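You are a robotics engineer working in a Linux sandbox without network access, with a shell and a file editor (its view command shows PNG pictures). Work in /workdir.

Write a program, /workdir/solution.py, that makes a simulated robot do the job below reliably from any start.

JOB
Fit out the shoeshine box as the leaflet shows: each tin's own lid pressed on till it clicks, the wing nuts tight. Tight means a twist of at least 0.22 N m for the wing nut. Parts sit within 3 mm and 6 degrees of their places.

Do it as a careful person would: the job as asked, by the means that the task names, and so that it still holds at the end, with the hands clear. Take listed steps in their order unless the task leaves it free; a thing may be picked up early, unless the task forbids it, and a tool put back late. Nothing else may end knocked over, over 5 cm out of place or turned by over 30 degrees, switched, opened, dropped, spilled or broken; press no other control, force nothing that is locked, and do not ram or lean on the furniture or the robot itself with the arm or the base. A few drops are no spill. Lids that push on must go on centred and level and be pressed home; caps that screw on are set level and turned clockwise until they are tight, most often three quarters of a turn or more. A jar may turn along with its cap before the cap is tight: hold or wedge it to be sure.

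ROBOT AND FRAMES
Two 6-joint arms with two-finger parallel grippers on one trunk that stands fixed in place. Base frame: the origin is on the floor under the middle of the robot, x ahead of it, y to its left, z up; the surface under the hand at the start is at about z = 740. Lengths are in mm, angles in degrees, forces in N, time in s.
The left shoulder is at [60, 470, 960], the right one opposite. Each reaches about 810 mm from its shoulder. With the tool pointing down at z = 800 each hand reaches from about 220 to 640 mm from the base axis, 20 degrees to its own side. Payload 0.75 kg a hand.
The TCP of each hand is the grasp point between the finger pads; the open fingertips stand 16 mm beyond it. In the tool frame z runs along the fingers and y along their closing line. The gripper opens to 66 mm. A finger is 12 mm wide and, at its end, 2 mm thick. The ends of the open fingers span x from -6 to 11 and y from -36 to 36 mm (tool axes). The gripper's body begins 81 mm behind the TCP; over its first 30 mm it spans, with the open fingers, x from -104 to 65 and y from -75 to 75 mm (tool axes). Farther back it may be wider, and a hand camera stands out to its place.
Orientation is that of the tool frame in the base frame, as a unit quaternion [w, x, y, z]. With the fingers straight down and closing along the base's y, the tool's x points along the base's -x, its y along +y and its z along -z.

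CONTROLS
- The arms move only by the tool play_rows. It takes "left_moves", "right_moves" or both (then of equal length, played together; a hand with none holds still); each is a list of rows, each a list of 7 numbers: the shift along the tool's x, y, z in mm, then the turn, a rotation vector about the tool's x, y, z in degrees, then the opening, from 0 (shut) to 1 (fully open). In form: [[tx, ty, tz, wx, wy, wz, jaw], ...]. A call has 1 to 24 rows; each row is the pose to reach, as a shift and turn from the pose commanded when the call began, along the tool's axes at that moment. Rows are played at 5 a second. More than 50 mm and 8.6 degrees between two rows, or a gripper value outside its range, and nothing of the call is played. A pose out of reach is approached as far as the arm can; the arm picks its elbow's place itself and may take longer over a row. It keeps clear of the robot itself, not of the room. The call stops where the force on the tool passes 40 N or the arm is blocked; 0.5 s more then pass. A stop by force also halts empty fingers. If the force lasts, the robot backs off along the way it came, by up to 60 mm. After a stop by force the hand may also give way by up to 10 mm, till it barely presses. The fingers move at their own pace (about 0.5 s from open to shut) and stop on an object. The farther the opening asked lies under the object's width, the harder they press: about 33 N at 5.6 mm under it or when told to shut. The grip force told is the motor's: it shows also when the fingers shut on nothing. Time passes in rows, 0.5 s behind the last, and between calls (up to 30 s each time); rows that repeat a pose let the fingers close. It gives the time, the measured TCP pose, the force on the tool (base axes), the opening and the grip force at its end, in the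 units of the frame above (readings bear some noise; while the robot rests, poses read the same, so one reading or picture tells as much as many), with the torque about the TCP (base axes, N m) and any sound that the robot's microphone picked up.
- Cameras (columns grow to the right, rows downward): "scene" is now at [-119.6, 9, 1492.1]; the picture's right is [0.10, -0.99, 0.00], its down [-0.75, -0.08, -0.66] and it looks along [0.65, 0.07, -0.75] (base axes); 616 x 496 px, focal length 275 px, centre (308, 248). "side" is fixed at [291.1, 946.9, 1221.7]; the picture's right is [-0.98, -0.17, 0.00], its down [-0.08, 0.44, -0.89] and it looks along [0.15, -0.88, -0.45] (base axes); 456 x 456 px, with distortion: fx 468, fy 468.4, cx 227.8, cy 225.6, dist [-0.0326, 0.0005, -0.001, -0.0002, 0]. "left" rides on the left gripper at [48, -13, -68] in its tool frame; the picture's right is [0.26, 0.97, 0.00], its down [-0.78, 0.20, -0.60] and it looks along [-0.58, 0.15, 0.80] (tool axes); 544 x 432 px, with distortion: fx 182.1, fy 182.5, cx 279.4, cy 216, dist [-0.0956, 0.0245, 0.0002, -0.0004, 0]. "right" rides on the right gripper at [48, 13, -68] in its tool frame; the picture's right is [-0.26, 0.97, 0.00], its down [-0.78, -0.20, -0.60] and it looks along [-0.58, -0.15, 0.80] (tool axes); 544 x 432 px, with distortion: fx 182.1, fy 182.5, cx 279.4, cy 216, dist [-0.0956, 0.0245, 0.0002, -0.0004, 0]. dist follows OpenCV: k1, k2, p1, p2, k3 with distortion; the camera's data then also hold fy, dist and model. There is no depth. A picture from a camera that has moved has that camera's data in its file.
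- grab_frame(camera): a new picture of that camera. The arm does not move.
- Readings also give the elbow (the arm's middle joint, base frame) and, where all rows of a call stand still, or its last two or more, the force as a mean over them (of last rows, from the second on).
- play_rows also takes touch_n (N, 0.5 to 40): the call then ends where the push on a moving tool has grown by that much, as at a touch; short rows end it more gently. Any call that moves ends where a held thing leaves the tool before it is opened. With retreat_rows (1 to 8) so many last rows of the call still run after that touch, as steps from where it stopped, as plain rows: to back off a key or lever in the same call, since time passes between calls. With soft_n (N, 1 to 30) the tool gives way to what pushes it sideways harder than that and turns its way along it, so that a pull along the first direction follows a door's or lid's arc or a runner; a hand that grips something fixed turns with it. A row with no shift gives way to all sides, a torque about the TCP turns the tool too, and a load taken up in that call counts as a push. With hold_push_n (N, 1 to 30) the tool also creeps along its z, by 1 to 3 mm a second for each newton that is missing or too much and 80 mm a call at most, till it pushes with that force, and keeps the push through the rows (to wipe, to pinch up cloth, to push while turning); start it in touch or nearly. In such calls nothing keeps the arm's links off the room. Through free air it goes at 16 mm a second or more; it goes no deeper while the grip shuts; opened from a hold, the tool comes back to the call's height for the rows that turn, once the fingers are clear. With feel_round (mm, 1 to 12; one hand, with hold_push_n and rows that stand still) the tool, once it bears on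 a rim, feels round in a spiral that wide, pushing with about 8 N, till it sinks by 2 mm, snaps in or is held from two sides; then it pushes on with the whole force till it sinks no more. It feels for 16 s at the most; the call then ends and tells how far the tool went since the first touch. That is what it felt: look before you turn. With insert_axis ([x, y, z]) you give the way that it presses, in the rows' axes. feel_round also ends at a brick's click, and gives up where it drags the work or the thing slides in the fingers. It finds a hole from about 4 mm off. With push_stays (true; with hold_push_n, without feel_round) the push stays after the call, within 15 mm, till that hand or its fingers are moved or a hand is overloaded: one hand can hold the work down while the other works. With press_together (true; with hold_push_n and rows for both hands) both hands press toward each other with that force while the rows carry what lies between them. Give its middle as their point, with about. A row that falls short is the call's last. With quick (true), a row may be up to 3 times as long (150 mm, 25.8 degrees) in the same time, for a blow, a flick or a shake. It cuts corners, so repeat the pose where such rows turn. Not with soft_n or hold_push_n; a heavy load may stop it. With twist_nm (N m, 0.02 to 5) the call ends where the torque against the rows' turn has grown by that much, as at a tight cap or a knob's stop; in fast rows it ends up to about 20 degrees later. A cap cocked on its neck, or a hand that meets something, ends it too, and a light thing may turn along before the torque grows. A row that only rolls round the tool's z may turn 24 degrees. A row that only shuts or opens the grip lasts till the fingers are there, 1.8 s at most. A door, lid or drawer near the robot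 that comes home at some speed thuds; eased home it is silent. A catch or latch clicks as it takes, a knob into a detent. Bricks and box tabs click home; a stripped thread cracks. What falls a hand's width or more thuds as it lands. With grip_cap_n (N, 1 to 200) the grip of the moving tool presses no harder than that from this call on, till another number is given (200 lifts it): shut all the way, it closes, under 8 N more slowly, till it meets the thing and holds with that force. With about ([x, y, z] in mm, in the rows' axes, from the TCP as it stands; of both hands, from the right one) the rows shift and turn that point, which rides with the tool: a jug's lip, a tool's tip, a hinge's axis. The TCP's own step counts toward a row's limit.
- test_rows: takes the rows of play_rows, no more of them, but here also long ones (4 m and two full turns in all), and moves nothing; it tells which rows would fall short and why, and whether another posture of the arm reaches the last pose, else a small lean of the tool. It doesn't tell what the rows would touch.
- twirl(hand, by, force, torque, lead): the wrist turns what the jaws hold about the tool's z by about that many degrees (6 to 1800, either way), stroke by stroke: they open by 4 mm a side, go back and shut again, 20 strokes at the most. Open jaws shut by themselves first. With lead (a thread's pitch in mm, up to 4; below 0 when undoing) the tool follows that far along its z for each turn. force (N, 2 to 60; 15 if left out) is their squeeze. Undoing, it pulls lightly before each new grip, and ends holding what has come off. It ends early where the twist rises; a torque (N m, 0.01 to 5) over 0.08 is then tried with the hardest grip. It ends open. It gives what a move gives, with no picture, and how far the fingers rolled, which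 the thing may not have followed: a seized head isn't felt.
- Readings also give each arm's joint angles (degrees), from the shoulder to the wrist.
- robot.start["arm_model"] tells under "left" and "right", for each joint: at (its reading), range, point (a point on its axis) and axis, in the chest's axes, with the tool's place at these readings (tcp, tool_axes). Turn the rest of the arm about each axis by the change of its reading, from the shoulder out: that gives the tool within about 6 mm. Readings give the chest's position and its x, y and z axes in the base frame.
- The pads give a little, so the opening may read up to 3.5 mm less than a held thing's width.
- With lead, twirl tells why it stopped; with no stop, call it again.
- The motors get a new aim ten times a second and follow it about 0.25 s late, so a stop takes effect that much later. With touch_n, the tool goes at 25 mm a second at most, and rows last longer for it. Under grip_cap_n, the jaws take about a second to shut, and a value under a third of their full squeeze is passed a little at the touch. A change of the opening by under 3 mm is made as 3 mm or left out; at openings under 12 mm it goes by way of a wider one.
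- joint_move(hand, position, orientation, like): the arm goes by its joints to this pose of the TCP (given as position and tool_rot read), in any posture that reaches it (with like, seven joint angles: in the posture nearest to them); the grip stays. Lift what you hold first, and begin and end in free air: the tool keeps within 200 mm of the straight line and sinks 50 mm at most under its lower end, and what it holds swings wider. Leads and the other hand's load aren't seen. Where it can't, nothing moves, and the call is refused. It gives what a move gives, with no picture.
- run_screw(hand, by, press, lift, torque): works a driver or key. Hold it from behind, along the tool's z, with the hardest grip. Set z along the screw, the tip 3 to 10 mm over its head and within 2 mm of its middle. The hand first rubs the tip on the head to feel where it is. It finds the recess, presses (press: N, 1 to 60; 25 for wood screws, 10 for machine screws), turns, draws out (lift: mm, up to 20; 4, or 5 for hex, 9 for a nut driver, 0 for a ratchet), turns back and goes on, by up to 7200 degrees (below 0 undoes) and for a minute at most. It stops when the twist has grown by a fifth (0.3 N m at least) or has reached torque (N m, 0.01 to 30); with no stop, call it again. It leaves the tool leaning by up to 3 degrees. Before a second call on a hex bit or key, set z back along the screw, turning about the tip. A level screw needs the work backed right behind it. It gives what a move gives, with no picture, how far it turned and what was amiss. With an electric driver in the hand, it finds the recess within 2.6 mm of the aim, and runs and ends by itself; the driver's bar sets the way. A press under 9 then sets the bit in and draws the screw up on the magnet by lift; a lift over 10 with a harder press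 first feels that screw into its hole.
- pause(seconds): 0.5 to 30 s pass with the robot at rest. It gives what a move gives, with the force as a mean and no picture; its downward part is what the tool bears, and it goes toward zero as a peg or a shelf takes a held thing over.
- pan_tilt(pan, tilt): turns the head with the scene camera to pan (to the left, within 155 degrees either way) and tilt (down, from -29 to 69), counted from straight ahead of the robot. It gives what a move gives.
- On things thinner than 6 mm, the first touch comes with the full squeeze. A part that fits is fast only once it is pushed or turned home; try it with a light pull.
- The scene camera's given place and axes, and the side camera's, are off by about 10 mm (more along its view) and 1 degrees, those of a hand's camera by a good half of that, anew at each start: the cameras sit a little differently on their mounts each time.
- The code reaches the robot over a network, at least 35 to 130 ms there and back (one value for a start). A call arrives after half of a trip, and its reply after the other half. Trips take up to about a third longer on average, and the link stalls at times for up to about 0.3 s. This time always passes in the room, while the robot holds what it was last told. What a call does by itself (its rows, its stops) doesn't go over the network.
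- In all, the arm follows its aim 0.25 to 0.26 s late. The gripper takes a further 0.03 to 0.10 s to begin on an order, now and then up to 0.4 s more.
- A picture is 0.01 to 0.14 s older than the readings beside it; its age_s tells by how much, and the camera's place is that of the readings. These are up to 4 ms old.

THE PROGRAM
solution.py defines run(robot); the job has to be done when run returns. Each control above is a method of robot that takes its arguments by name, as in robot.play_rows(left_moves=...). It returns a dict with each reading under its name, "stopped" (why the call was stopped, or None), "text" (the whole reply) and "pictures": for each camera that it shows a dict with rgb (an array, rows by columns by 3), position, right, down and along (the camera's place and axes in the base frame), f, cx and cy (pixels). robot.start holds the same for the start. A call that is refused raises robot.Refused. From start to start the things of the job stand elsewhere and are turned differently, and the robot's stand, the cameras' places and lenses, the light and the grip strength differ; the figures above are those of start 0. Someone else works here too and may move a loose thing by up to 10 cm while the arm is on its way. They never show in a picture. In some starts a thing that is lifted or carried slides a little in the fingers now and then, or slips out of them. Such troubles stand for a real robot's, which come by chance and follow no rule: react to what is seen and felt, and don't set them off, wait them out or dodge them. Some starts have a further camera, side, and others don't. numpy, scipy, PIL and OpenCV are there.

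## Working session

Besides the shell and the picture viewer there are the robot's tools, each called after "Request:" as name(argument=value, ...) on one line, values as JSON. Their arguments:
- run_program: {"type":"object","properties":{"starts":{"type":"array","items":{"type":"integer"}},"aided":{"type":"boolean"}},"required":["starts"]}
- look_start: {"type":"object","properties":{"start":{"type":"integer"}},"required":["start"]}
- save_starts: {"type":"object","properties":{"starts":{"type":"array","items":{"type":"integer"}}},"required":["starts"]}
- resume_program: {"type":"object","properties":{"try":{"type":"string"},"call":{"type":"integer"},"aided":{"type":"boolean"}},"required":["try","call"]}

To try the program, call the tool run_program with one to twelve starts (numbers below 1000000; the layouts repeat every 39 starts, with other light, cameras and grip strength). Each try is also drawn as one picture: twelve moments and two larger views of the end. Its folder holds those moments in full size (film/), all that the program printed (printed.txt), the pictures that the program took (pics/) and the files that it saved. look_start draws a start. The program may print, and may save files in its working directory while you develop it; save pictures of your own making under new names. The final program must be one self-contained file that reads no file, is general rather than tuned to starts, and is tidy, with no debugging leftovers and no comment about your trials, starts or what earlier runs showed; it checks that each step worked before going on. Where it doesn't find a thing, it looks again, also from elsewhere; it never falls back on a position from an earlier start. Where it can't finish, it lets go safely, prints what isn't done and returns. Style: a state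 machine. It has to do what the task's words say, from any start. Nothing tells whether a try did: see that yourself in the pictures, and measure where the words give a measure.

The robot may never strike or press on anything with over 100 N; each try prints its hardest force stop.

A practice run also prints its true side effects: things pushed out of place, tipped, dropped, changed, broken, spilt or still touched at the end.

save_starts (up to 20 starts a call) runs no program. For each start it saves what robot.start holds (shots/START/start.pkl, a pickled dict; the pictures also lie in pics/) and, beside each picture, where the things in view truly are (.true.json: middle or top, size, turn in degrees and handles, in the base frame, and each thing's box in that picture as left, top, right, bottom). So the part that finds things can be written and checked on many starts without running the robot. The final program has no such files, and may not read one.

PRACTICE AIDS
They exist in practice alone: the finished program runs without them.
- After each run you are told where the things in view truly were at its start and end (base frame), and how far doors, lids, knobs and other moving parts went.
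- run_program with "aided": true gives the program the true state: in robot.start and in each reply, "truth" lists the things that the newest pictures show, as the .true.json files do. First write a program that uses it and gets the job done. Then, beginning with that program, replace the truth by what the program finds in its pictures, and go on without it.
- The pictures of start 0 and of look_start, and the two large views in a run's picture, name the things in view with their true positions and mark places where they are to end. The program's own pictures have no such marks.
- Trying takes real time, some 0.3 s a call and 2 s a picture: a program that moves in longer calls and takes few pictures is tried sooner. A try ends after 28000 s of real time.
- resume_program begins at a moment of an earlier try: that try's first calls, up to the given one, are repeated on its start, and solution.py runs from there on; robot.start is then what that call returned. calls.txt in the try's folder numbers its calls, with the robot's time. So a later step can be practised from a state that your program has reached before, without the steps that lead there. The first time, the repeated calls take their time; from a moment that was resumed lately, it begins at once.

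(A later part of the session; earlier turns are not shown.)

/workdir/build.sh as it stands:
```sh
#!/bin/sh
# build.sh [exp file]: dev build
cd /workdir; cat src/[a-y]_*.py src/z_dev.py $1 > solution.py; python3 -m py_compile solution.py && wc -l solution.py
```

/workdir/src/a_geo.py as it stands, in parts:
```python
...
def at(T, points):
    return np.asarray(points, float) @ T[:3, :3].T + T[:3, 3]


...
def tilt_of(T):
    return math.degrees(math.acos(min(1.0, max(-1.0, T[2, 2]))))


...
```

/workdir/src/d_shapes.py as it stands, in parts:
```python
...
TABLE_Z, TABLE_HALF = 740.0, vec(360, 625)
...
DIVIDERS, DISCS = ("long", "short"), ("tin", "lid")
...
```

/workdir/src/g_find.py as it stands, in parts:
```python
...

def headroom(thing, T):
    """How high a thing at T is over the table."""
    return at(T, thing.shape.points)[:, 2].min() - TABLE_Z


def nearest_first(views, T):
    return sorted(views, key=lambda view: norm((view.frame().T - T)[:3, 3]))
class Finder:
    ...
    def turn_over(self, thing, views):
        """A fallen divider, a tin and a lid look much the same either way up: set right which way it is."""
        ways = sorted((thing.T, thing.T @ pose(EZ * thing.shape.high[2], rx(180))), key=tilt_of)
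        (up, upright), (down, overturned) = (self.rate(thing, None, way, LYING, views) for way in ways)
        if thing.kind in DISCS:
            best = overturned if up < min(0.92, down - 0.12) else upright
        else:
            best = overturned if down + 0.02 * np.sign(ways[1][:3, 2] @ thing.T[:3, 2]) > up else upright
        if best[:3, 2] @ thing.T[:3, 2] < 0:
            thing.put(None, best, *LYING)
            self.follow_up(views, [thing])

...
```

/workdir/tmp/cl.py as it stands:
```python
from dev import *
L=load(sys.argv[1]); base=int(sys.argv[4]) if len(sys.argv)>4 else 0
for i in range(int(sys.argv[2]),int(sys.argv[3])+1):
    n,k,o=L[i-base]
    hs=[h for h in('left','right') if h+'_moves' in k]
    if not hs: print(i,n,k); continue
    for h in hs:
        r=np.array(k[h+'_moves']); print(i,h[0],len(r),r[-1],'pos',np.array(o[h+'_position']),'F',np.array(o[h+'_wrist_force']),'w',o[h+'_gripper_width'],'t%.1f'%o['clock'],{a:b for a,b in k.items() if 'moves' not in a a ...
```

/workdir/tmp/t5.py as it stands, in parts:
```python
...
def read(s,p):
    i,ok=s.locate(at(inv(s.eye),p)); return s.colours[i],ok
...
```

```bash
cd /workdir && cat src/f_plan.py
```

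```text
# ---------------------------------------------------------------- choosing grasps and ways

SHUT = 0.0
HAND_MARGIN, ARM_MARGIN, TRAVEL_MARGIN = 2.0, 15.0, 14.0


def leaning(heading, lean):
    """The tool pointing down, then swung by lean about its closing line toward the heading."""
    return rz(heading) @ ry(-lean) @ DOWN


class Grasp(collections.namedtuple("Grasp", "tool width wide loose cost", defaults=[SHUT] * 4)):
    """A pose of the tool in a thing's frame, with the thing's width there and the openings to come and to go."""


def lifted(tool, height):
    """The tool drawn back upward, square to its closing line."""
    return shifted(tool, height * unit(EZ - tool[:3, 1] * tool[2, 1]))


def pinches(point, width, play, cost=0.0, most=45, rise=0.0, cant=0.0, yaw=0.0, slack=3.0):
    """Grasps at a point of an upright thing, with the tool swung about its closing line by up to most."""
    return [Grasp(pose(point, rx(cant)) @ pose(EZ * rise * abs(lean), leaning(yaw, lean)) @ pose(-PINCH), width,
                  min(FULL_OPENING, width + play), width + slack, cost + min((lean / 22) ** 2, 2 + abs(lean) / 15))
            for lean in range(-most, most + 1, 5)]


def wing_pinches(rest):
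    """Grasps of a lying nut by the tips of its wings, with the fingertips on the ground."""
    lying = resting("nut", *rest)
    grasps = [grasp._replace(tool=shifted(grasp.tool, 4.4 * EX * grasp.tool[0, 2])) for yaw in (0, 180)
              for grasp in pinches((at(lying, EZ * 14.5)[0], 0, 2.2), 35.5, 16, most=25, rise=0.08, yaw=yaw)]
    return [grasp._replace(tool=inv(lying) @ grasp.tool, cost=20 * (grasp.tool[0, 2] + 0.36) ** 2 + 2 * (grasp.tool[0, 0] < 0)) for grasp in grasps]


GRASPS = {
    "long": [grasp for x in (0, -25, 25) for z, cost in ((23, 0), (28, 8)) for grasp in pinches((x, 0, z), 4, 14, cost + abs(x) / 15)],
    "short": [grasp for x in (-20, 20) for z, cost in ((23, 0), (28, 8)) for grasp in pinches((x, 0, z), 4, 14, cost)],
    "tin": pinches((0, 0, 18), 54.4, 12),
    "lid": pinches((0, 0, 4.2), 57.6, 12, rise=0.04),
    "bottle": pinches((0, 0, 70), 27.5, 20, most=60, slack=5),
    "dauber": pinches((0, 0, 64), 21, 24, most=60, slack=10),
    "bar": pinches((0, 0, 6.5), 54, 12),
    "nut": [grasp for yaw in (0, -15, 15, -30, 30) for grasp in pinches((0, 0, 4), 16.5, 14, (yaw / 15) ** 2, rise=0.055, yaw=yaw)],
    "pad": [grasp for x in (0, -25, 25, -45, 45)
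            for z, cant in ((17, 0), (19.5, 0), (17, -7), (17, 7), (14, -14), (14, 14), (14, -22), (14, 22), (14, -30), (14, 30))
            for grasp in pinches((x, 0, z), 56, 10, (z > 17) + 0.42 * abs(cant) + (x / 22) ** 2, cant=cant)],
}
RESCUES = {
    **{kind: [grasp for x in xs for yaw in (0, 180)
              for grasp in pinches((x, -0.2, 18), 36, 16, cost=abs(x) / 30, most=35, rise=0.07, cant=90, yaw=yaw)]
       for kind, xs in (("long", (-70, 70, -110, 110)), ("short", (-45, 45, -60, 60)))},
    "tin": pinches((0, 0, 6), 55.3, 12, cant=180) + pinches((0, 3, 7), 55.3, 12, cant=90, yaw=90) + pinches((0, 3, 7), 55.3, 12, cant=90, yaw=-90),
    "lid": pinches((0, 0, 6), 57.6, 12, rise=0.04, cant=180),
    "bottle": [grasp for yaw in (-90, 90) for grasp in pinches((0, 4, 38), 38.6, 20, cant=90, yaw=yaw, slack=5)],
    "dauber": [grasp for y, cant, yaw in ((2.5, 90, -90), (2.5, 90, 90), (0, 180, 0))
               for grasp in pinches((0, y, 40), 11.2, 20, cant=cant, yaw=yaw, slack=10)],
    "bar": [grasp for x in (-70, 70) for yaw in (0, 180) for grasp in pinches((x, 0, 8), 16, 16, cant=90, yaw=yaw)],
    "nut": [grasp for rest in RESTS["nut"] for grasp in wing_pinches(rest)],
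    "pad": [grasp for x in (-25, 25) for yaw in (0, 180) for grasp in
            pinches((x, 0, 18), 56, 10, cant=180, yaw=yaw) + pinches((x, 0, 18), 12.5, 16, cant=90, yaw=yaw)],
}
TWINS = {kind: [flat(0, 0, 0, yaw) for yaw in range(0, 360, 5 if kind in ROUND_KINDS else 180)] for kind in GRASPS}
Stance = collections.namedtuple("Stance", "cost twin tool drop", defaults=[0])
Plan = collections.namedtuple("Plan", "cost arm grasp pick place goal")
Shove = collections.namedtuple("Shove", "arm tool stroke")
MEETING_ROOM = ((330, -120, 920), (520, 120, 1060))


class Goal:
    """Where a thing is to go: a pose on the table or in another thing, and the heights it may be let go from."""

    def __init__(self, parent, local, drops=(0,), grasps=None):
        self.parent, self.local, self.drops, self.grasps = parent, local, drops, grasps

    @property
    def T(self):
        return self.parent.T @ self.local if self.parent else self.local

    def admits(self, thing):
        """Whether a thing may be brought here as it lies in the hand."""
        return not self.grasps or any(grasp.tool[:3, 2] @ thing.local[2, :3] > 0.99 for grasp in self.grasps)


def strain(q):
    """How awkward a posture is: near the end of the reach, of a joint's range, or with a straight wrist."""
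    short = vec(58 - q[2], 35 - q[4], q[4] - 105, abs(q[5]) - 135, abs(q[3]) - 70) / vec(9, 10, 6, 14, 20)
    return float((np.maximum(short, 0) ** 2).sum())


class Planner:
    """Finds grasps and ways on which an arm and its load touch nothing."""

    def __init__(self, cell):
        self.cell = cell

    def obstacles(self, arm, but=(), other_arm=True):
        found = [(t.shape, t.T, 0.0) for t in self.cell.things if t.known and t.parent is not arm and t not in but]
        found += [(shape, T, 8.0) for shape, T in self.cell.other(arm).bodies() if other_arm]
        return found + [(TRUNK_SHAPE, np.eye(4), 10.0)]

    @staticmethod
    def clearance(arm, q, opening, obstacles, enough, load=None):
        """The least gap, up to enough, between the arm at the readings q and the table or an obstacle."""
        bodies = [body + (margin,) for body, margin in zip(arm.bodies(q, opening), (0, HAND_MARGIN, ARM_MARGIN))]
        if load:
            bodies.append((load.shape, bodies[0][1] @ load.local, 0))
        for shape, T, margin in bodies:
            enough = min(enough, (shape.points @ T[2, :3]).min() + T[2, 3] - TABLE_Z - margin + 2 * (margin == 0))
            for other, place, more in obstacles:
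                if enough < 0:
                    return enough
                enough = gap_between(shape, T, other, place, enough + margin + more) - margin - more
        return enough

    @staticmethod
    def stances(arm, grasp, place, twins):
        """The twins of a thing at place with which the arm reaches a grasp and above it, the easiest first."""
        found = []
        for twin in twins:
            tool = place @ twin @ grasp.tool
            q = arm.joints(tool) if tool[2, 2] < -0.4 else None
            above = None if q is None else arm.joints(raised(tool, 60 if tool[2, 3] < TABLE_Z + 140 else 30))
            if above is not None and abs(above - q).max() < 60:
                found.append(Stance(max(strain(q), strain(above)), twin, tool))
        return sorted(found, key=lambda stance: stance.cost)

    def best_stance(self, arm, stances, opening, obstacles, bound, wanted, drops=(0,)):
        """Of some stances the cheapest under bound, counting gaps under wanted and the height to let go from."""
        best = None
        for stance in stances:
            for drop in drops:
                cost, q = stance.cost + 0.6 * (drop - drops[0]), arm.joints(raised(stance.tool, drop))
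                if cost >= bound or q is None:
                    break
                gap = self.clearance(arm, q, opening, obstacles, wanted)
                for height in (25, 50):
                    above = arm.joints(lifted(stance.tool, drop + height))
                    if gap > 0.3 and above is not None:
                        gap = self.clearance(arm, above, opening, obstacles, gap)
                cost += 8 * (1 - gap / wanted) ** 2
                if gap > 0.3 and cost < bound:
                    bound, best = cost, Stance(cost, stance.twin, stance.tool, drop)
                if gap < -0.6 * (drops[-1] - drop) - 3:
                    break
        return best

    def placing(self, arm, thing, grasp, goal, bound=25.0):
        """The best stance to let a thing go at a goal."""
        stances = self.stances(arm, grasp, goal.T, TWINS["tin" if thing.kind == "nut" else thing.kind]) if bound > 0 else []
        return self.best_stance(arm, stances, grasp.loose, self.obstacles(arm, [thing]), bound, 3.0, goal.drops)

    def choose(self, arm, thing, goal=None, bound=25.0):
        """The best way to take a thing and bring it to a goal, or just to take it; or None."""
        obstacles, best = self.obstacles(arm, [thing]), None
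        grasps = goal and goal.grasps or GRASPS[thing.kind]
        if thing.fallen:
            grasps = RESCUES[thing.kind] + grasps * bool(goal)
        for grasp in sorted(grasps, key=lambda g: g.cost):
            if thing.parent and thing.kind in ("tin", "lid"):
                grasp = grasp._replace(wide=grasp.width + 5)
            picks = self.stances(arm, grasp, thing.T, TWINS[thing.kind]) if grasp.cost < bound else []
            if not picks:
                continue
            cost, place = grasp.cost, None
            if goal is not None:
                place = self.placing(arm, thing, grasp, goal, bound - cost - picks[0].cost)
                if place is None:
                    continue
                cost += place.cost
            pick = self.best_stance(arm, picks, grasp.wide, obstacles, bound - cost, 4.0)
            if pick is not None:
                bound = cost + pick.cost
                best = Plan(bound, arm, grasp, pick, place, goal)
        return best

    def takeovers(self, giver, taker, thing, goal):
        """Grasps for one hand on a thing that the other holds, as (cost, grasp, twin), the best for a goal first."""
        hold, found = inv(thing.local), []
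        for grasp in GRASPS[thing.kind]:
            place = goal and self.placing(taker, thing, grasp, goal)
            for twin in TWINS[thing.kind][::3 if thing.kind in ROUND_KINDS else 1]:
                tool = twin @ grasp.tool
                if -0.97 < tool[:3, 2] @ hold[:3, 2] < 0.7:
                    gap = min(gap_between(a, hold, b, tool, 14) for a in (fingers_shape(round(giver.width + 8)), HAND_SHAPE)
                              for b in (fingers_shape(round(grasp.wide)), HAND_SHAPE))
                    found += [(grasp.cost + (place.cost if place else 15) - gap / 2, grasp, twin)] * (gap > 5)
        return sorted(found, key=lambda entry: entry[0])

    def meeting(self, thing, goal):
        """A plan for the other hand to take the held thing over in the air; its goal is the thing's pose there. Or None."""
        giver, taker, hold, plans = thing.parent, self.cell.other(thing.parent), inv(thing.local), []
        for cost, grasp, twin in self.takeovers(giver, taker, thing, goal)[:20]:
            tool = twin @ grasp.tool
            axes = (tool[:3, 2] + hold[:3, 2], tool[:3, 2] - hold[:3, 2])
            level = Rotation.align_vectors((-EZ, SIDE[taker.hand] * EY), [unit(axis) for axis in axes])[0].as_matrix()
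            for _ in range(60):
                T = pose(RANDOM.uniform(*MEETING_ROOM), turn(RANDOM.normal(0, 18, 3)) @ level) @ pose(-thing.shape.middle)
                qs = [arm.joints(T @ part @ pose((0, 0, -back))) for arm, part in ((giver, hold), (taker, tool)) for back in (0, 60)]
                if not any(q is None for q in qs):
                    plans.append(Plan(cost + max(map(strain, qs)), taker, grasp, Stance(0, twin, T @ tool), None, Goal(None, T)))
        for plan in sorted(plans, key=lambda plan: plan.cost)[:200]:
            q, still = giver.joints(plan.goal.T @ hold), self.obstacles(giver)
            forearm = giver.bodies(q)[2] + (8.0,)
            if (self.clearance(giver, q, giver.width, still, 21, thing) > 20 and
                    self.clearance(taker, taker.joints(plan.pick.tool), plan.grasp.wide, self.obstacles(taker, [thing], False) + [forearm], 16) > 15):
                return plan
        return None

    def bedding(self, arm):
        """A tool pose that lays the held thing on a free spot, handy to take again; a nut so that it tips onto its foot."""
        thing, found = arm.held, []
        for x, y, heading, lean in RANDOM.uniform((300, -550, -180, -55), (650, 550, 180, 55), (8000, 4)):
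            tool = pose(R=leaning(heading, lean))
            T = tool @ thing.local
            middle, lowest = at(T, thing.shape.middle), at(T, thing.shape.points)[:, 2].min()
            tool = shifted(tool, vec(x - middle[0], y - middle[1], TABLE_Z - lowest))
            q = arm.joints(raised(tool, 4))
            if q is not None and arm.joints(raised(tool, 60)) is not None:
                cost = (middle[2] - lowest) / 2 + 2 * T[:3, 2] @ unit(tool[:3, 3] - SHOULDER[arm.hand])
                found.append((strain(q) + (tilt_of(T) / 4 - 20 if thing.kind == "nut" and tilt_of(T) < 38 else cost), tool, q))
        obstacles = [(shape, T, more + 20 * (shape is not SHAPES["table"])) for shape, T, more in self.obstacles(arm)]
        free = (entry for entry in sorted(found, key=lambda entry: entry[0]) if self.clearance(arm, entry[2], arm.grasp.wide, obstacles, 5, thing) > 4)

        def effort(entry):
            with thing.imagined(None, entry[1] @ thing.local):
                plan = self.choose(arm, thing) if thing.fallen else None
                return entry[0] + (plan.cost if plan else 20 * thing.fallen)
        return min(itertools.islice(free, 10), key=effort, default=(0, None))[1]

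    def poke(self, arm, point, obstacles, bound=25.0):
        """The best stance for the shut fingertips at a point (base frame), or None."""
        best = None
        for lean in sorted(range(-55, 56, 5), key=abs):
            tip = vec(2.4 - 5 * np.sign(lean), 0, 16)
            grasp = Grasp(pose(R=leaning(0, lean)) @ pose(-tip), cost=(lean / 15) ** 2)
            stances = [stance._replace(cost=stance.cost + grasp.cost)
                       for stance in self.stances(arm, grasp, pose(point), TWINS["tin"][::2] if grasp.cost < bound else ())]
            best = self.best_stance(arm, stances, SHUT, obstacles, bound, 4.0) or best
            bound = best.cost if best else bound
        return best

    def shove(self, thing, way):
        """How the shut fingertips best push a thing along way, or None. A round one may be pushed aslant."""
        points, best, bound = at(thing.T, thing.shape.points), None, 30.0
        moved = [thing] + [t for t in self.cell.things if t.kind == "tin" and thing.kind == "lid"]
        swings = (0, -20, 20, -40, 40, -60, 60) if thing.parent else (0,)
        for swing, room, arm in itertools.product(swings, (7, 11, 17), self.cell.arms.values()):
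            back, heading, cost = rz(swing) @ unit(-way), rz(swing / 2) @ unit(way), (swing / 20) ** 2 + room / 10
            along = np.where(abs((points - thing.middle) @ np.cross(back, EZ)) < 10, (points - thing.middle) @ back, 0)
            start = np.r_[(thing.middle + back * (along.max() + room))[:2], max(TABLE_Z + 0.5, points[along > along.max() - 6, 2].max() - 7)]
            obstacles = self.obstacles(arm) + [(shape, shifted(T, -heading * (room + norm(way)) * share), more)
                                               for shape, T, more in self.obstacles(arm, moved) for share in (0.5, 1)]
            if stance := self.poke(arm, start, obstacles, bound - cost):
                strokes = (heading * length for length in np.arange(norm(way), norm(way) + 25))
                stroke = next((stroke for stroke in strokes if gap_between(
                    fingers_shape(0), shifted(stance.tool, stroke), thing.shape, shifted(thing.T, way), 1) < 0.5), None)
                if stroke is not None and arm.joints(shifted(stance.tool, stroke)) is not None:
                    best, bound = Shove(arm, stance.tool, stroke + 3 * heading), cost + stance.cost
        return best

    def vantage(self, point, eyes):
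        """An empty hand and a free pose from which it sees a point well, from another side than these eyes did."""
        working = [(shape, T) for arm in self.cell.arms.values() if arm.held for shape, T in arm.bodies()]
        screens = [(shape, inv(T)) for shape, T in working + [(t.shape, t.T) for t in self.cell.things if t.known]
                   if shape.distance(at(inv(T), point)[None], 1) > 0.5]
        lowest = TABLE_Z + max([min(2 * t.shape.radius, 100) + 25 for t in self.cell.things if not t.known] + [0])
        found = []
        for arm in [arm for arm in self.cell.arms.values() if not arm.held]:
            away = point - SHOULDER[arm.hand]
            obstacles = self.obstacles(arm) + [(shape, raised(T, by), 0.0) for shape, T in working for by in (-50, 50)]
            for heading, lean, roll, far in RANDOM.uniform((-90, -30, -90, 60), (90, 70, 90, 220), (250, 4)):
                T = pose(point, leaning(math.degrees(math.atan2(away[1], away[0])) + heading, lean) @ rz(roll)) @ pose((-15, 0, -far))
                q, eye = arm.joints(T), at(T, arm.camera.local[:3, 3])
                if q is not None and T[2, 3] > lowest:
                    hidden = any(shape.hides(at(back, eye), at(back, point)[None], 2)[0] for shape, back in screens)
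                    alike = max([unit(eye - point) @ unit(other - point) - 0.7 for other in eyes] + [0])
                    found.append((strain(q) + far / 30 + 5 * hidden + 25 * alike - 2 * unit(eye - point)[2], arm, T, q, obstacles))
        for _, arm, T, q, obstacles in sorted(found, key=lambda entry: entry[0]):
            if self.clearance(arm, q, FULL_OPENING, obstacles, 21) > 20:
                return arm, T
        raise Trouble("no hand gets a look there")

    def sweep(self, arm, start, end):
        """Joint readings from start to end, so close that each step fits in a row."""
        poses = [arm.tool_at(start + (end - start) * share) for share in np.linspace(0, 1, 9)]
        steps = [unstep(inv(a) @ b) for a, b in zip(poses, poses[1:])]
        count = math.ceil(8 * max(max(norm(d[:3]) / 32, norm(d[3:]) / 5.8) for d in steps) + 1e-6)
        return [start + (end - start) * (k + 1) / count for k in range(count)]

    def way(self, arm, T, opening, room=TRAVEL_MARGIN):
        """A free path to the tool pose T: up as far as needed, across, and down. None if there is none."""
        obstacles, load, ends = self.obstacles(arm), arm.held, (arm.T, T)
        gaps = [self.clearance(arm, q, opening, obstacles, room, load) for q in (arm.q, arm.joints(T))]

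        def free(q):
            here = arm.tool_at(q)
            margin = min(room, *(gap - 2 + room / 120 * norm(unstep(inv(end) @ here) * vec(1, 1, 1, 2, 2, 2))
                                 for gap, end in zip(gaps, ends)))
            return self.clearance(arm, q, opening, obstacles, margin + 1, load) > margin

        def leg(end, height, freedom):
            rise = max(0.0, height - end[2, 3])
            inward = unit((SHOULDER[arm.hand] - end[:3, 3]) * vec(1, 1, 0))
            off = unit(EZ + freedom * vec(*RANDOM.normal(0, 0.8, 2), 0)) * RANDOM.uniform(10, 70)
            bend = shifted(end, off if freedom else EZ * rise)
            aside = freedom * (inward * RANDOM.uniform(0, 120) + vec(*RANDOM.normal(0, 25, 2), 0))
            swing = freedom * (np.cross(EZ, inward) * RANDOM.uniform(0, 20) + EZ * RANDOM.normal(0, 15))
            top = pose(bend[:3, 3] + EZ * max(0.0, height - bend[2, 3]) + aside, turn(swing) @ end[:3, :3])
            parts = [arm.line(bend, 24, end) if rise or freedom else [], arm.line(top, 24, bend) if freedom else []]
            if None not in parts and all(free(q) for q in (parts[0] + parts[1])[::-1]):
                return [arm.joints(end)] + parts[0] + parts[1]
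            return None

        for freedom, tries in ((0, 1), (0.5, 4), (1, 8)):
            for height in np.repeat(np.arange(min(end[2, 3] for end in ends), TABLE_Z + 360, 25), tries):
                up = leg(ends[0], height, freedom * RANDOM.integers(2))
                down = up and leg(ends[1], height, freedom * RANDOM.integers(2))
                across = down and self.sweep(arm, arm.q if len(up) == 1 else up[-1], down[-1])
                if across and all(free(across[k]) for k in RANDOM.permutation(len(across))):
                    return up[1:] + across + down[-2::-1]
        return self.way(arm, T, opening, room / 2) if room > 5 else None

    def travel(self, arm, T, opening=None):
        opening = arm.opening if opening is None else opening
        path = None if arm.joints(T) is None else self.way(arm, T, max(opening, arm.width))
        if path is None:
            raise Trouble(f"the {arm.hand} arm has no free way")
        if opening > arm.width + 3:
            obstacles = self.obstacles(arm)
            room = next((k for k, q in enumerate([arm.q] + path[:-1]) if self.clearance(arm, q, opening, obstacles, 7) > 6), 0)
            if room:
                arm.follow(path[:room])
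            path = path[room:]
        arm.follow(path, opening)
```

```bash
cd /workdir && cat > tmp/e1.py <<'EOF'
from tmp.ed import *
sub('g_find','''        if thing.kind in DISCS:
            best = overturned''','''        if tilt_of(ways[0]) < 45:
            best = overturned''')
sub('f_plan','''            if thing.parent and thing.kind in ("tin", "lid"):''','''            if thing.kind in DISCS and headroom(thing, thing.T) > 3:''')
sub('g_find','''def headroom(thing, T):
    """How high a thing at T is over the table."""
    return at(T, thing.shape.points)[:, 2].min() - TABLE_Z


''','')
sub('f_plan','''def strain(q):''','''def headroom(thing, T):
    """How high a thing at T is over the table."""
    return at(T, thing.shape.points)[:, 2].min() - TABLE_Z


def strain(q):''')
EOF
./py tmp/e1.py; awk -F'[][]' '$2>=207 && $2<=219' runs/052_start195/trace.txt | cut -c1-250; ./py tmp/cl.py 052_start195 208 217; cat src/h_layout.py | sed -n 1,150p
```

```text
[207]   look r box - d (0.0 0.0 0.0 0.0 0.0 0.0)  w66.0
[207] flipped brown lid true [653.0, -430.0, 745.0] yaw 110.0 tilt 180 [202, 204, 207]
[210]   look l tin 0.67/87 d (0.0 0.0 0.0 -0.0 -0.0 0.0)  w66.0
[212]   look l tin 0.65/88 d (0.0 0.0 0.0 0.0 0.0 -0.0)  w66.0
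[214]    !! play_rows stopped in row 2 (left hand): the force on the tool passed its limit at 40 N (the readings are from after the stop); the commanded pose is now the measured one ['stopped in row 2 (left hand): the force on the tool passed its lim
[216]   look l tin 0.69/83 d (-0.0 0.1 0.4 0.2 -0.3 -0.0)  w52.5
[217]    !! play_rows stopped in row 1 (left hand): the held thing left the tool; the commanded pose is now the measured one ['stopped in row 1 (left hand): the held thing left the tool; the commanded pose is now the measured one']
208 r 21 [-277.16 -278.12 -290.71   -3.03   23.17 -104.97    1.  ] pos [ 251.3 -521.1 1083. ] F [ 4.4 -0.6  3.1] w 66.0 t367.9   
209 l 12 [-114.21 -170.32  281.66   -0.94    3.8     7.14    1.  ] pos [362.1 353.2 799.7] F [ 1.4 -0.1  2.8] w 66.0 t370.9   
210 grab_frame {'camera': 'left'}
211 l 2 [-8.94 -2.36 15.77  0.84 -0.68 -0.53  1.  ] pos [364.7 350.6 780.6] F [-4.9  2.3  1.9] w 66.0 t371.9   
212 grab_frame {'camera': 'left'}
213 l 2 [ 4.56  1.74 13.65 -0.3   0.56  0.32  1.  ] pos [365.3 351.2 769.7] F [ 1.6 -0.5  2.9] w 66.0 t372.9   
214 l 2 [0. 0. 0. 0. 0. 0. 0.] pos [364.8 352.1 769.6] F [0.1 0.  0.1] w 51.2 t374.0  stopped in row 2 (left hand): the force  
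215 l 6 [ -1.44   0.44 -34.46  -0.04  -0.75  -0.19   0.  ] pos [363.1 352.9 796.5] F [-0.4  0.3 -6.5] w 52.5 t375.8   
216 grab_frame {'camera': 'left'}
217 l 20 [-153.42 -400.08 -260.3    74.02  -41.38   36.17    0.  ] pos [364.1 353.  801.1] F [ 2.5 -0.9  0.5] w 0.0 t377.3  stopped in row 1 (left hand): the held t 


# ---------------------------------------------------------------- where the box and the parts are to go

FIXED_KINDS = ("table", "leaflet", "rack", "rest")
BOX_HALF = vec(153, 86)
STUD_HOLD, HOLD_Z, STUD_GRASP = vec(2.4, 0, 11), 135.0, Grasp(None, 5.8)
NUT_REACH, HAUL_REACHES, RELAY_COST = 562.0, (690, 715, 735), 5.0
Landing = collections.namedtuple("Landing", "cost T blockers")
Haul = collections.namedtuple("Haul", "near far pull goal")


def reach(arm, point):
    return norm((point - SHOULDER[arm.hand])[:2])


def cheapest(plans):
    return min(filter(None, plans), key=lambda plan: plan.cost, default=None)


def footprint(thing):
    """Points on a thing's edges, as far as they are low enough to be in the box's way."""
    points = at(thing.T, thing.shape.probes)
    return points[points[:, 2] < TABLE_Z + STUD_Z]


def box_gap(T, points, end_margin=0.0):
    """How far points are from the box standing at T, seen from above."""
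    over = abs(at(inv(T), points)[:, :2]) - BOX_HALF - vec(end_margin, 0)
    return float(np.linalg.norm(np.maximum(over, 0), axis=1).min())


def between(A, B, pace):
    """Poses after A up to B, about pace mm or a quarter as many degrees apart."""
    way, twist = B[:3, 3] - A[:3, 3], rotvec(A[:3, :3].T @ B[:3, :3])
    count = math.ceil(max(norm(way), 4 * norm(twist)) / pace + 1e-6)
    return [pose(A[:3, 3] + way * k / count, A[:3, :3] @ turn(twist * k / count)) for k in range(1, count + 1)]


class Layout:
    """Decides where the box is to stand, how it gets there, and by which hands and stops a part goes."""

    def __init__(self, cell, planner):
        self.cell, self.planner, self.arms = cell, planner, list(cell.arms.values())
        self.box, self.bar = cell.first("box"), cell.first("bar")

    def standing(self):
        """What stands or lies on the table beside the box."""
        return [t for t in self.cell.things if t.known and not t.parent and t.kind not in ("table", "box")]

    def stud_ends(self, T):
        """For each arm the x, in the frame of the box at T, of the stud on its side."""
        return {arm: -SIDE[arm.hand] * STUD_X * np.sign(T[1, 0]) for arm in self.arms}

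    def landings(self):
        """Poses for the box in which both hands reach into it and work its nuts from above, the best first."""
        across = 90 if abs(wrap(yaw_of(self.box.T) - 90)) < 55 else -90
        places = [flat(x, y, TABLE_Z, across + swing) for x in range(420, 520, 10) for y in range(-60, 90, 10)
                  for swing in range(-20, 26, 5)]
        shorts = [t for t in self.standing() if t.kind == "short"]
        prints, found = {thing: footprint(thing) for thing in self.standing()}, []
        for T in [self.box.T] + places:
            reaches = [reach(arm, at(T, (x, 0, 0))) for arm, x in self.stud_ends(T).items()]
            if max(reaches) > NUT_REACH + 6 * (T is self.box.T):
                continue
            cost = sum((max(0.0, r - 510) / 30) ** 2 for r in reaches) + (wrap(yaw_of(T) - 90, 180) / 15) ** 2
            cost += ((T[1, 3] - 5) / 50) ** 2 + (max(0.0, T[0, 3] - 440) / (25 if across > 0 else 45)) ** 2
            if len(shorts) == 2:
                arm = min(self.arms, key=lambda arm: reach(arm, shorts[0].T[:3, 3]))
                wrist = at(T, (-CROSS_X * np.sign(self.stud_ends(T)[arm]), 150 * np.sign(T[1, 0]), 0))
                cost += min(14.0, (max(0.0, reach(arm, wrist) - 545) / 16) ** 2)
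            blockers = []
            for thing, points in prints.items():
                gap = box_gap(T, points, 8 * (thing.kind in ROUND_KINDS))
                if thing.kind in FIXED_KINDS or thing.kind in DIVIDERS:
                    cost += 99 * (gap < 10) + (thing.kind == "long") * (max(0.0, 90 - gap) / 14) ** 2
                elif thing is self.bar:
                    blockers += [thing] * (gap < 12 or box_gap(T, at(thing.T, corners((-25, 25), (-27, 27), [0]))) < 31)
                elif gap < 24:
                    blockers.append(thing)
            cost += 3.0 * (T is not self.box.T) + sum({"bar": 5.0, "pad": 8.0}.get(t.kind, 1.5) for t in blockers)
            if cost < 60:
                found.append(Landing(cost, T, blockers))
        return sorted(found, key=lambda landing: landing.cost)

    @staticmethod
    def stud_tool(arm, T, x, lean):
        """The tool's pose when it pinches the stud at x of the box at T, pointing away from its shoulder."""
        away = T[:3, :3].T @ (at(T, (x, 0, 0)) - SHOULDER[arm.hand])
        return T @ pose((x, 0, HOLD_Z), leaning(math.degrees(math.atan2(away[1], away[0])), lean)) @ pose(-STUD_HOLD)

    def stud_path(self, arm, x, poses, leans):
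        """Readings that keep a hand on a stud through these poses of the box; None if it can't."""
        path = [arm.joints(self.stud_tool(arm, T, x, lean)) for T, lean in zip(poses, leans)]
        return None if any(q is None for q in path) else path

    def stud_leans(self, arm, x, poses, firsts=range(0, 65, 5)):
        """How a hand on a stud is to lean through these poses of the box, as steadily as it can."""
        best, least = None, math.inf
        for first, last in itertools.product(firsts, range(0, 65, 5)):
            cost, leans = ((first - last) / 8) ** 2 + (first / 30) ** 2, np.linspace(first, last, len(poses))
            above = [raised(poses[0], 40)] if len(firsts) > 1 else [poses[0]]
            path = cost < least and self.stud_path(arm, x, above + poses, np.r_[first, leans])
            if path and (cost := cost + 3 * max(map(strain, path))) < least:
                best, least = leans, cost
        if best is None:
            raise Trouble(f"the {arm.hand} hand can't follow the box")
        return best

    def touched(self, poses, margin):
        """The things that the box would come too near in these poses."""
        return [t for t in self.standing() if any(gap_between(self.box.shape, T, t.shape, t.T, margin) < margin for T in poses)]

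    def haul(self, goal):
        """The box's way to goal. If its far stud is hard to reach, its near end is lifted and drawn in first."""
        start, ends = self.box.T, self.stud_ends(goal)
        near, far = sorted(self.arms, key=lambda arm: at(start, (ends[arm], 0, 0))[0])
        inward, heel = start[:3, 0] * np.sign(ends[near]), pose((BOX_HALF[0] * np.sign(ends[far]), 0, 0))
        for most, tilt in itertools.product(HAUL_REACHES, (5, 8, 11, 14)):
            draw = next(d for d in range(0, 400, 10) if reach(far, at(start, (ends[far], 0, 0)) + inward * d) < most
                        or at(start, (ends[near], 0, 0))[0] + inward[0] * d < 250)
            tipped = start @ heel @ pose(R=ry(tilt * np.sign(ends[far]))) @ inv(heel)
            pull = [start] + (between(start, tipped, 8) + between(tipped, shifted(tipped, inward * draw), 12) if draw else [])
            if not draw or not self.touched(pull[1:], 5) or most == HAUL_REACHES[-1] and not self.touched(pull[len(pull) // 3:], 7):
                break
        return Haul((near, ends[near]), (far, ends[far]), pull, goal)

    def carry(self, start, goal):
        """The box's poses from start to goal, lifted no higher than it takes to clear what is in between."""
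        for lift in (10, 32, 55, 85, 115):
            up = flat(*start[:2, 3], max(TABLE_Z + lift, start[2, 3]), yaw_of(start))
            across = between(up, raised(goal, lift), 12)
            if not self.touched(across, 9):
                break
        down = between(across[-1], raised(goal, 8), 10) + between(raised(goal, 8), goal, 3)
        return between(start, up, 6) + across + down

    def spots(self, thing, keep_out):
        """Free places (x, y, z, yaw) on the table with their costs, outside the box's poses keep_out."""
        length, width = thing.shape.high[:2]
        radius = width if thing.kind in ("bar", "pad") else length
        yaws = range(0, 180, 10) if radius < length else [0]
        spots = np.array(list(itertools.product(range(260, 720, 15), range(-570, 571, 15), [TABLE_Z], yaws)))
        along = np.linspace(radius - length, length - radius, 1 + int((length - radius) / 15))[:, None, None]
        points = spots[:, :3] + along * np.column_stack([np.cos(np.radians(spots[:, 3])), np.sin(np.radians(spots[:, 3])), 0 * spots[:, 3]])
        gaps = np.where((abs(at(inv(self.cell.first("table").T), points)[..., :2]) < TABLE_HALF - radius - 8).all(2), 60.0, 0)
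        for shape, T in [(t.shape, t.T) for t in self.standing() if t is not thing] + [(self.box.shape, T) for T in keep_out]:
            over = abs(at(inv(T), points) - shape.middle)[..., :2] - (shape.high - shape.middle)[:2]
            gaps = np.minimum(gaps, np.linalg.norm(np.maximum(over, 0), axis=2) - radius - 14 * (shape is self.box.shape))
        free = gaps.min(0) > 16
```

```bash
cd /workdir && ./build.sh "exp/dbg.py exp/full.py" && python3 -c "import ast;ast.parse(open('solution.py').read())" && cat exp/full.py && grep -h "passed its limit" runs/04[4-9]*/trace.txt | wc -l
```

```text
3389 solution.py
def main(robot): Job(robot).run()
3
```

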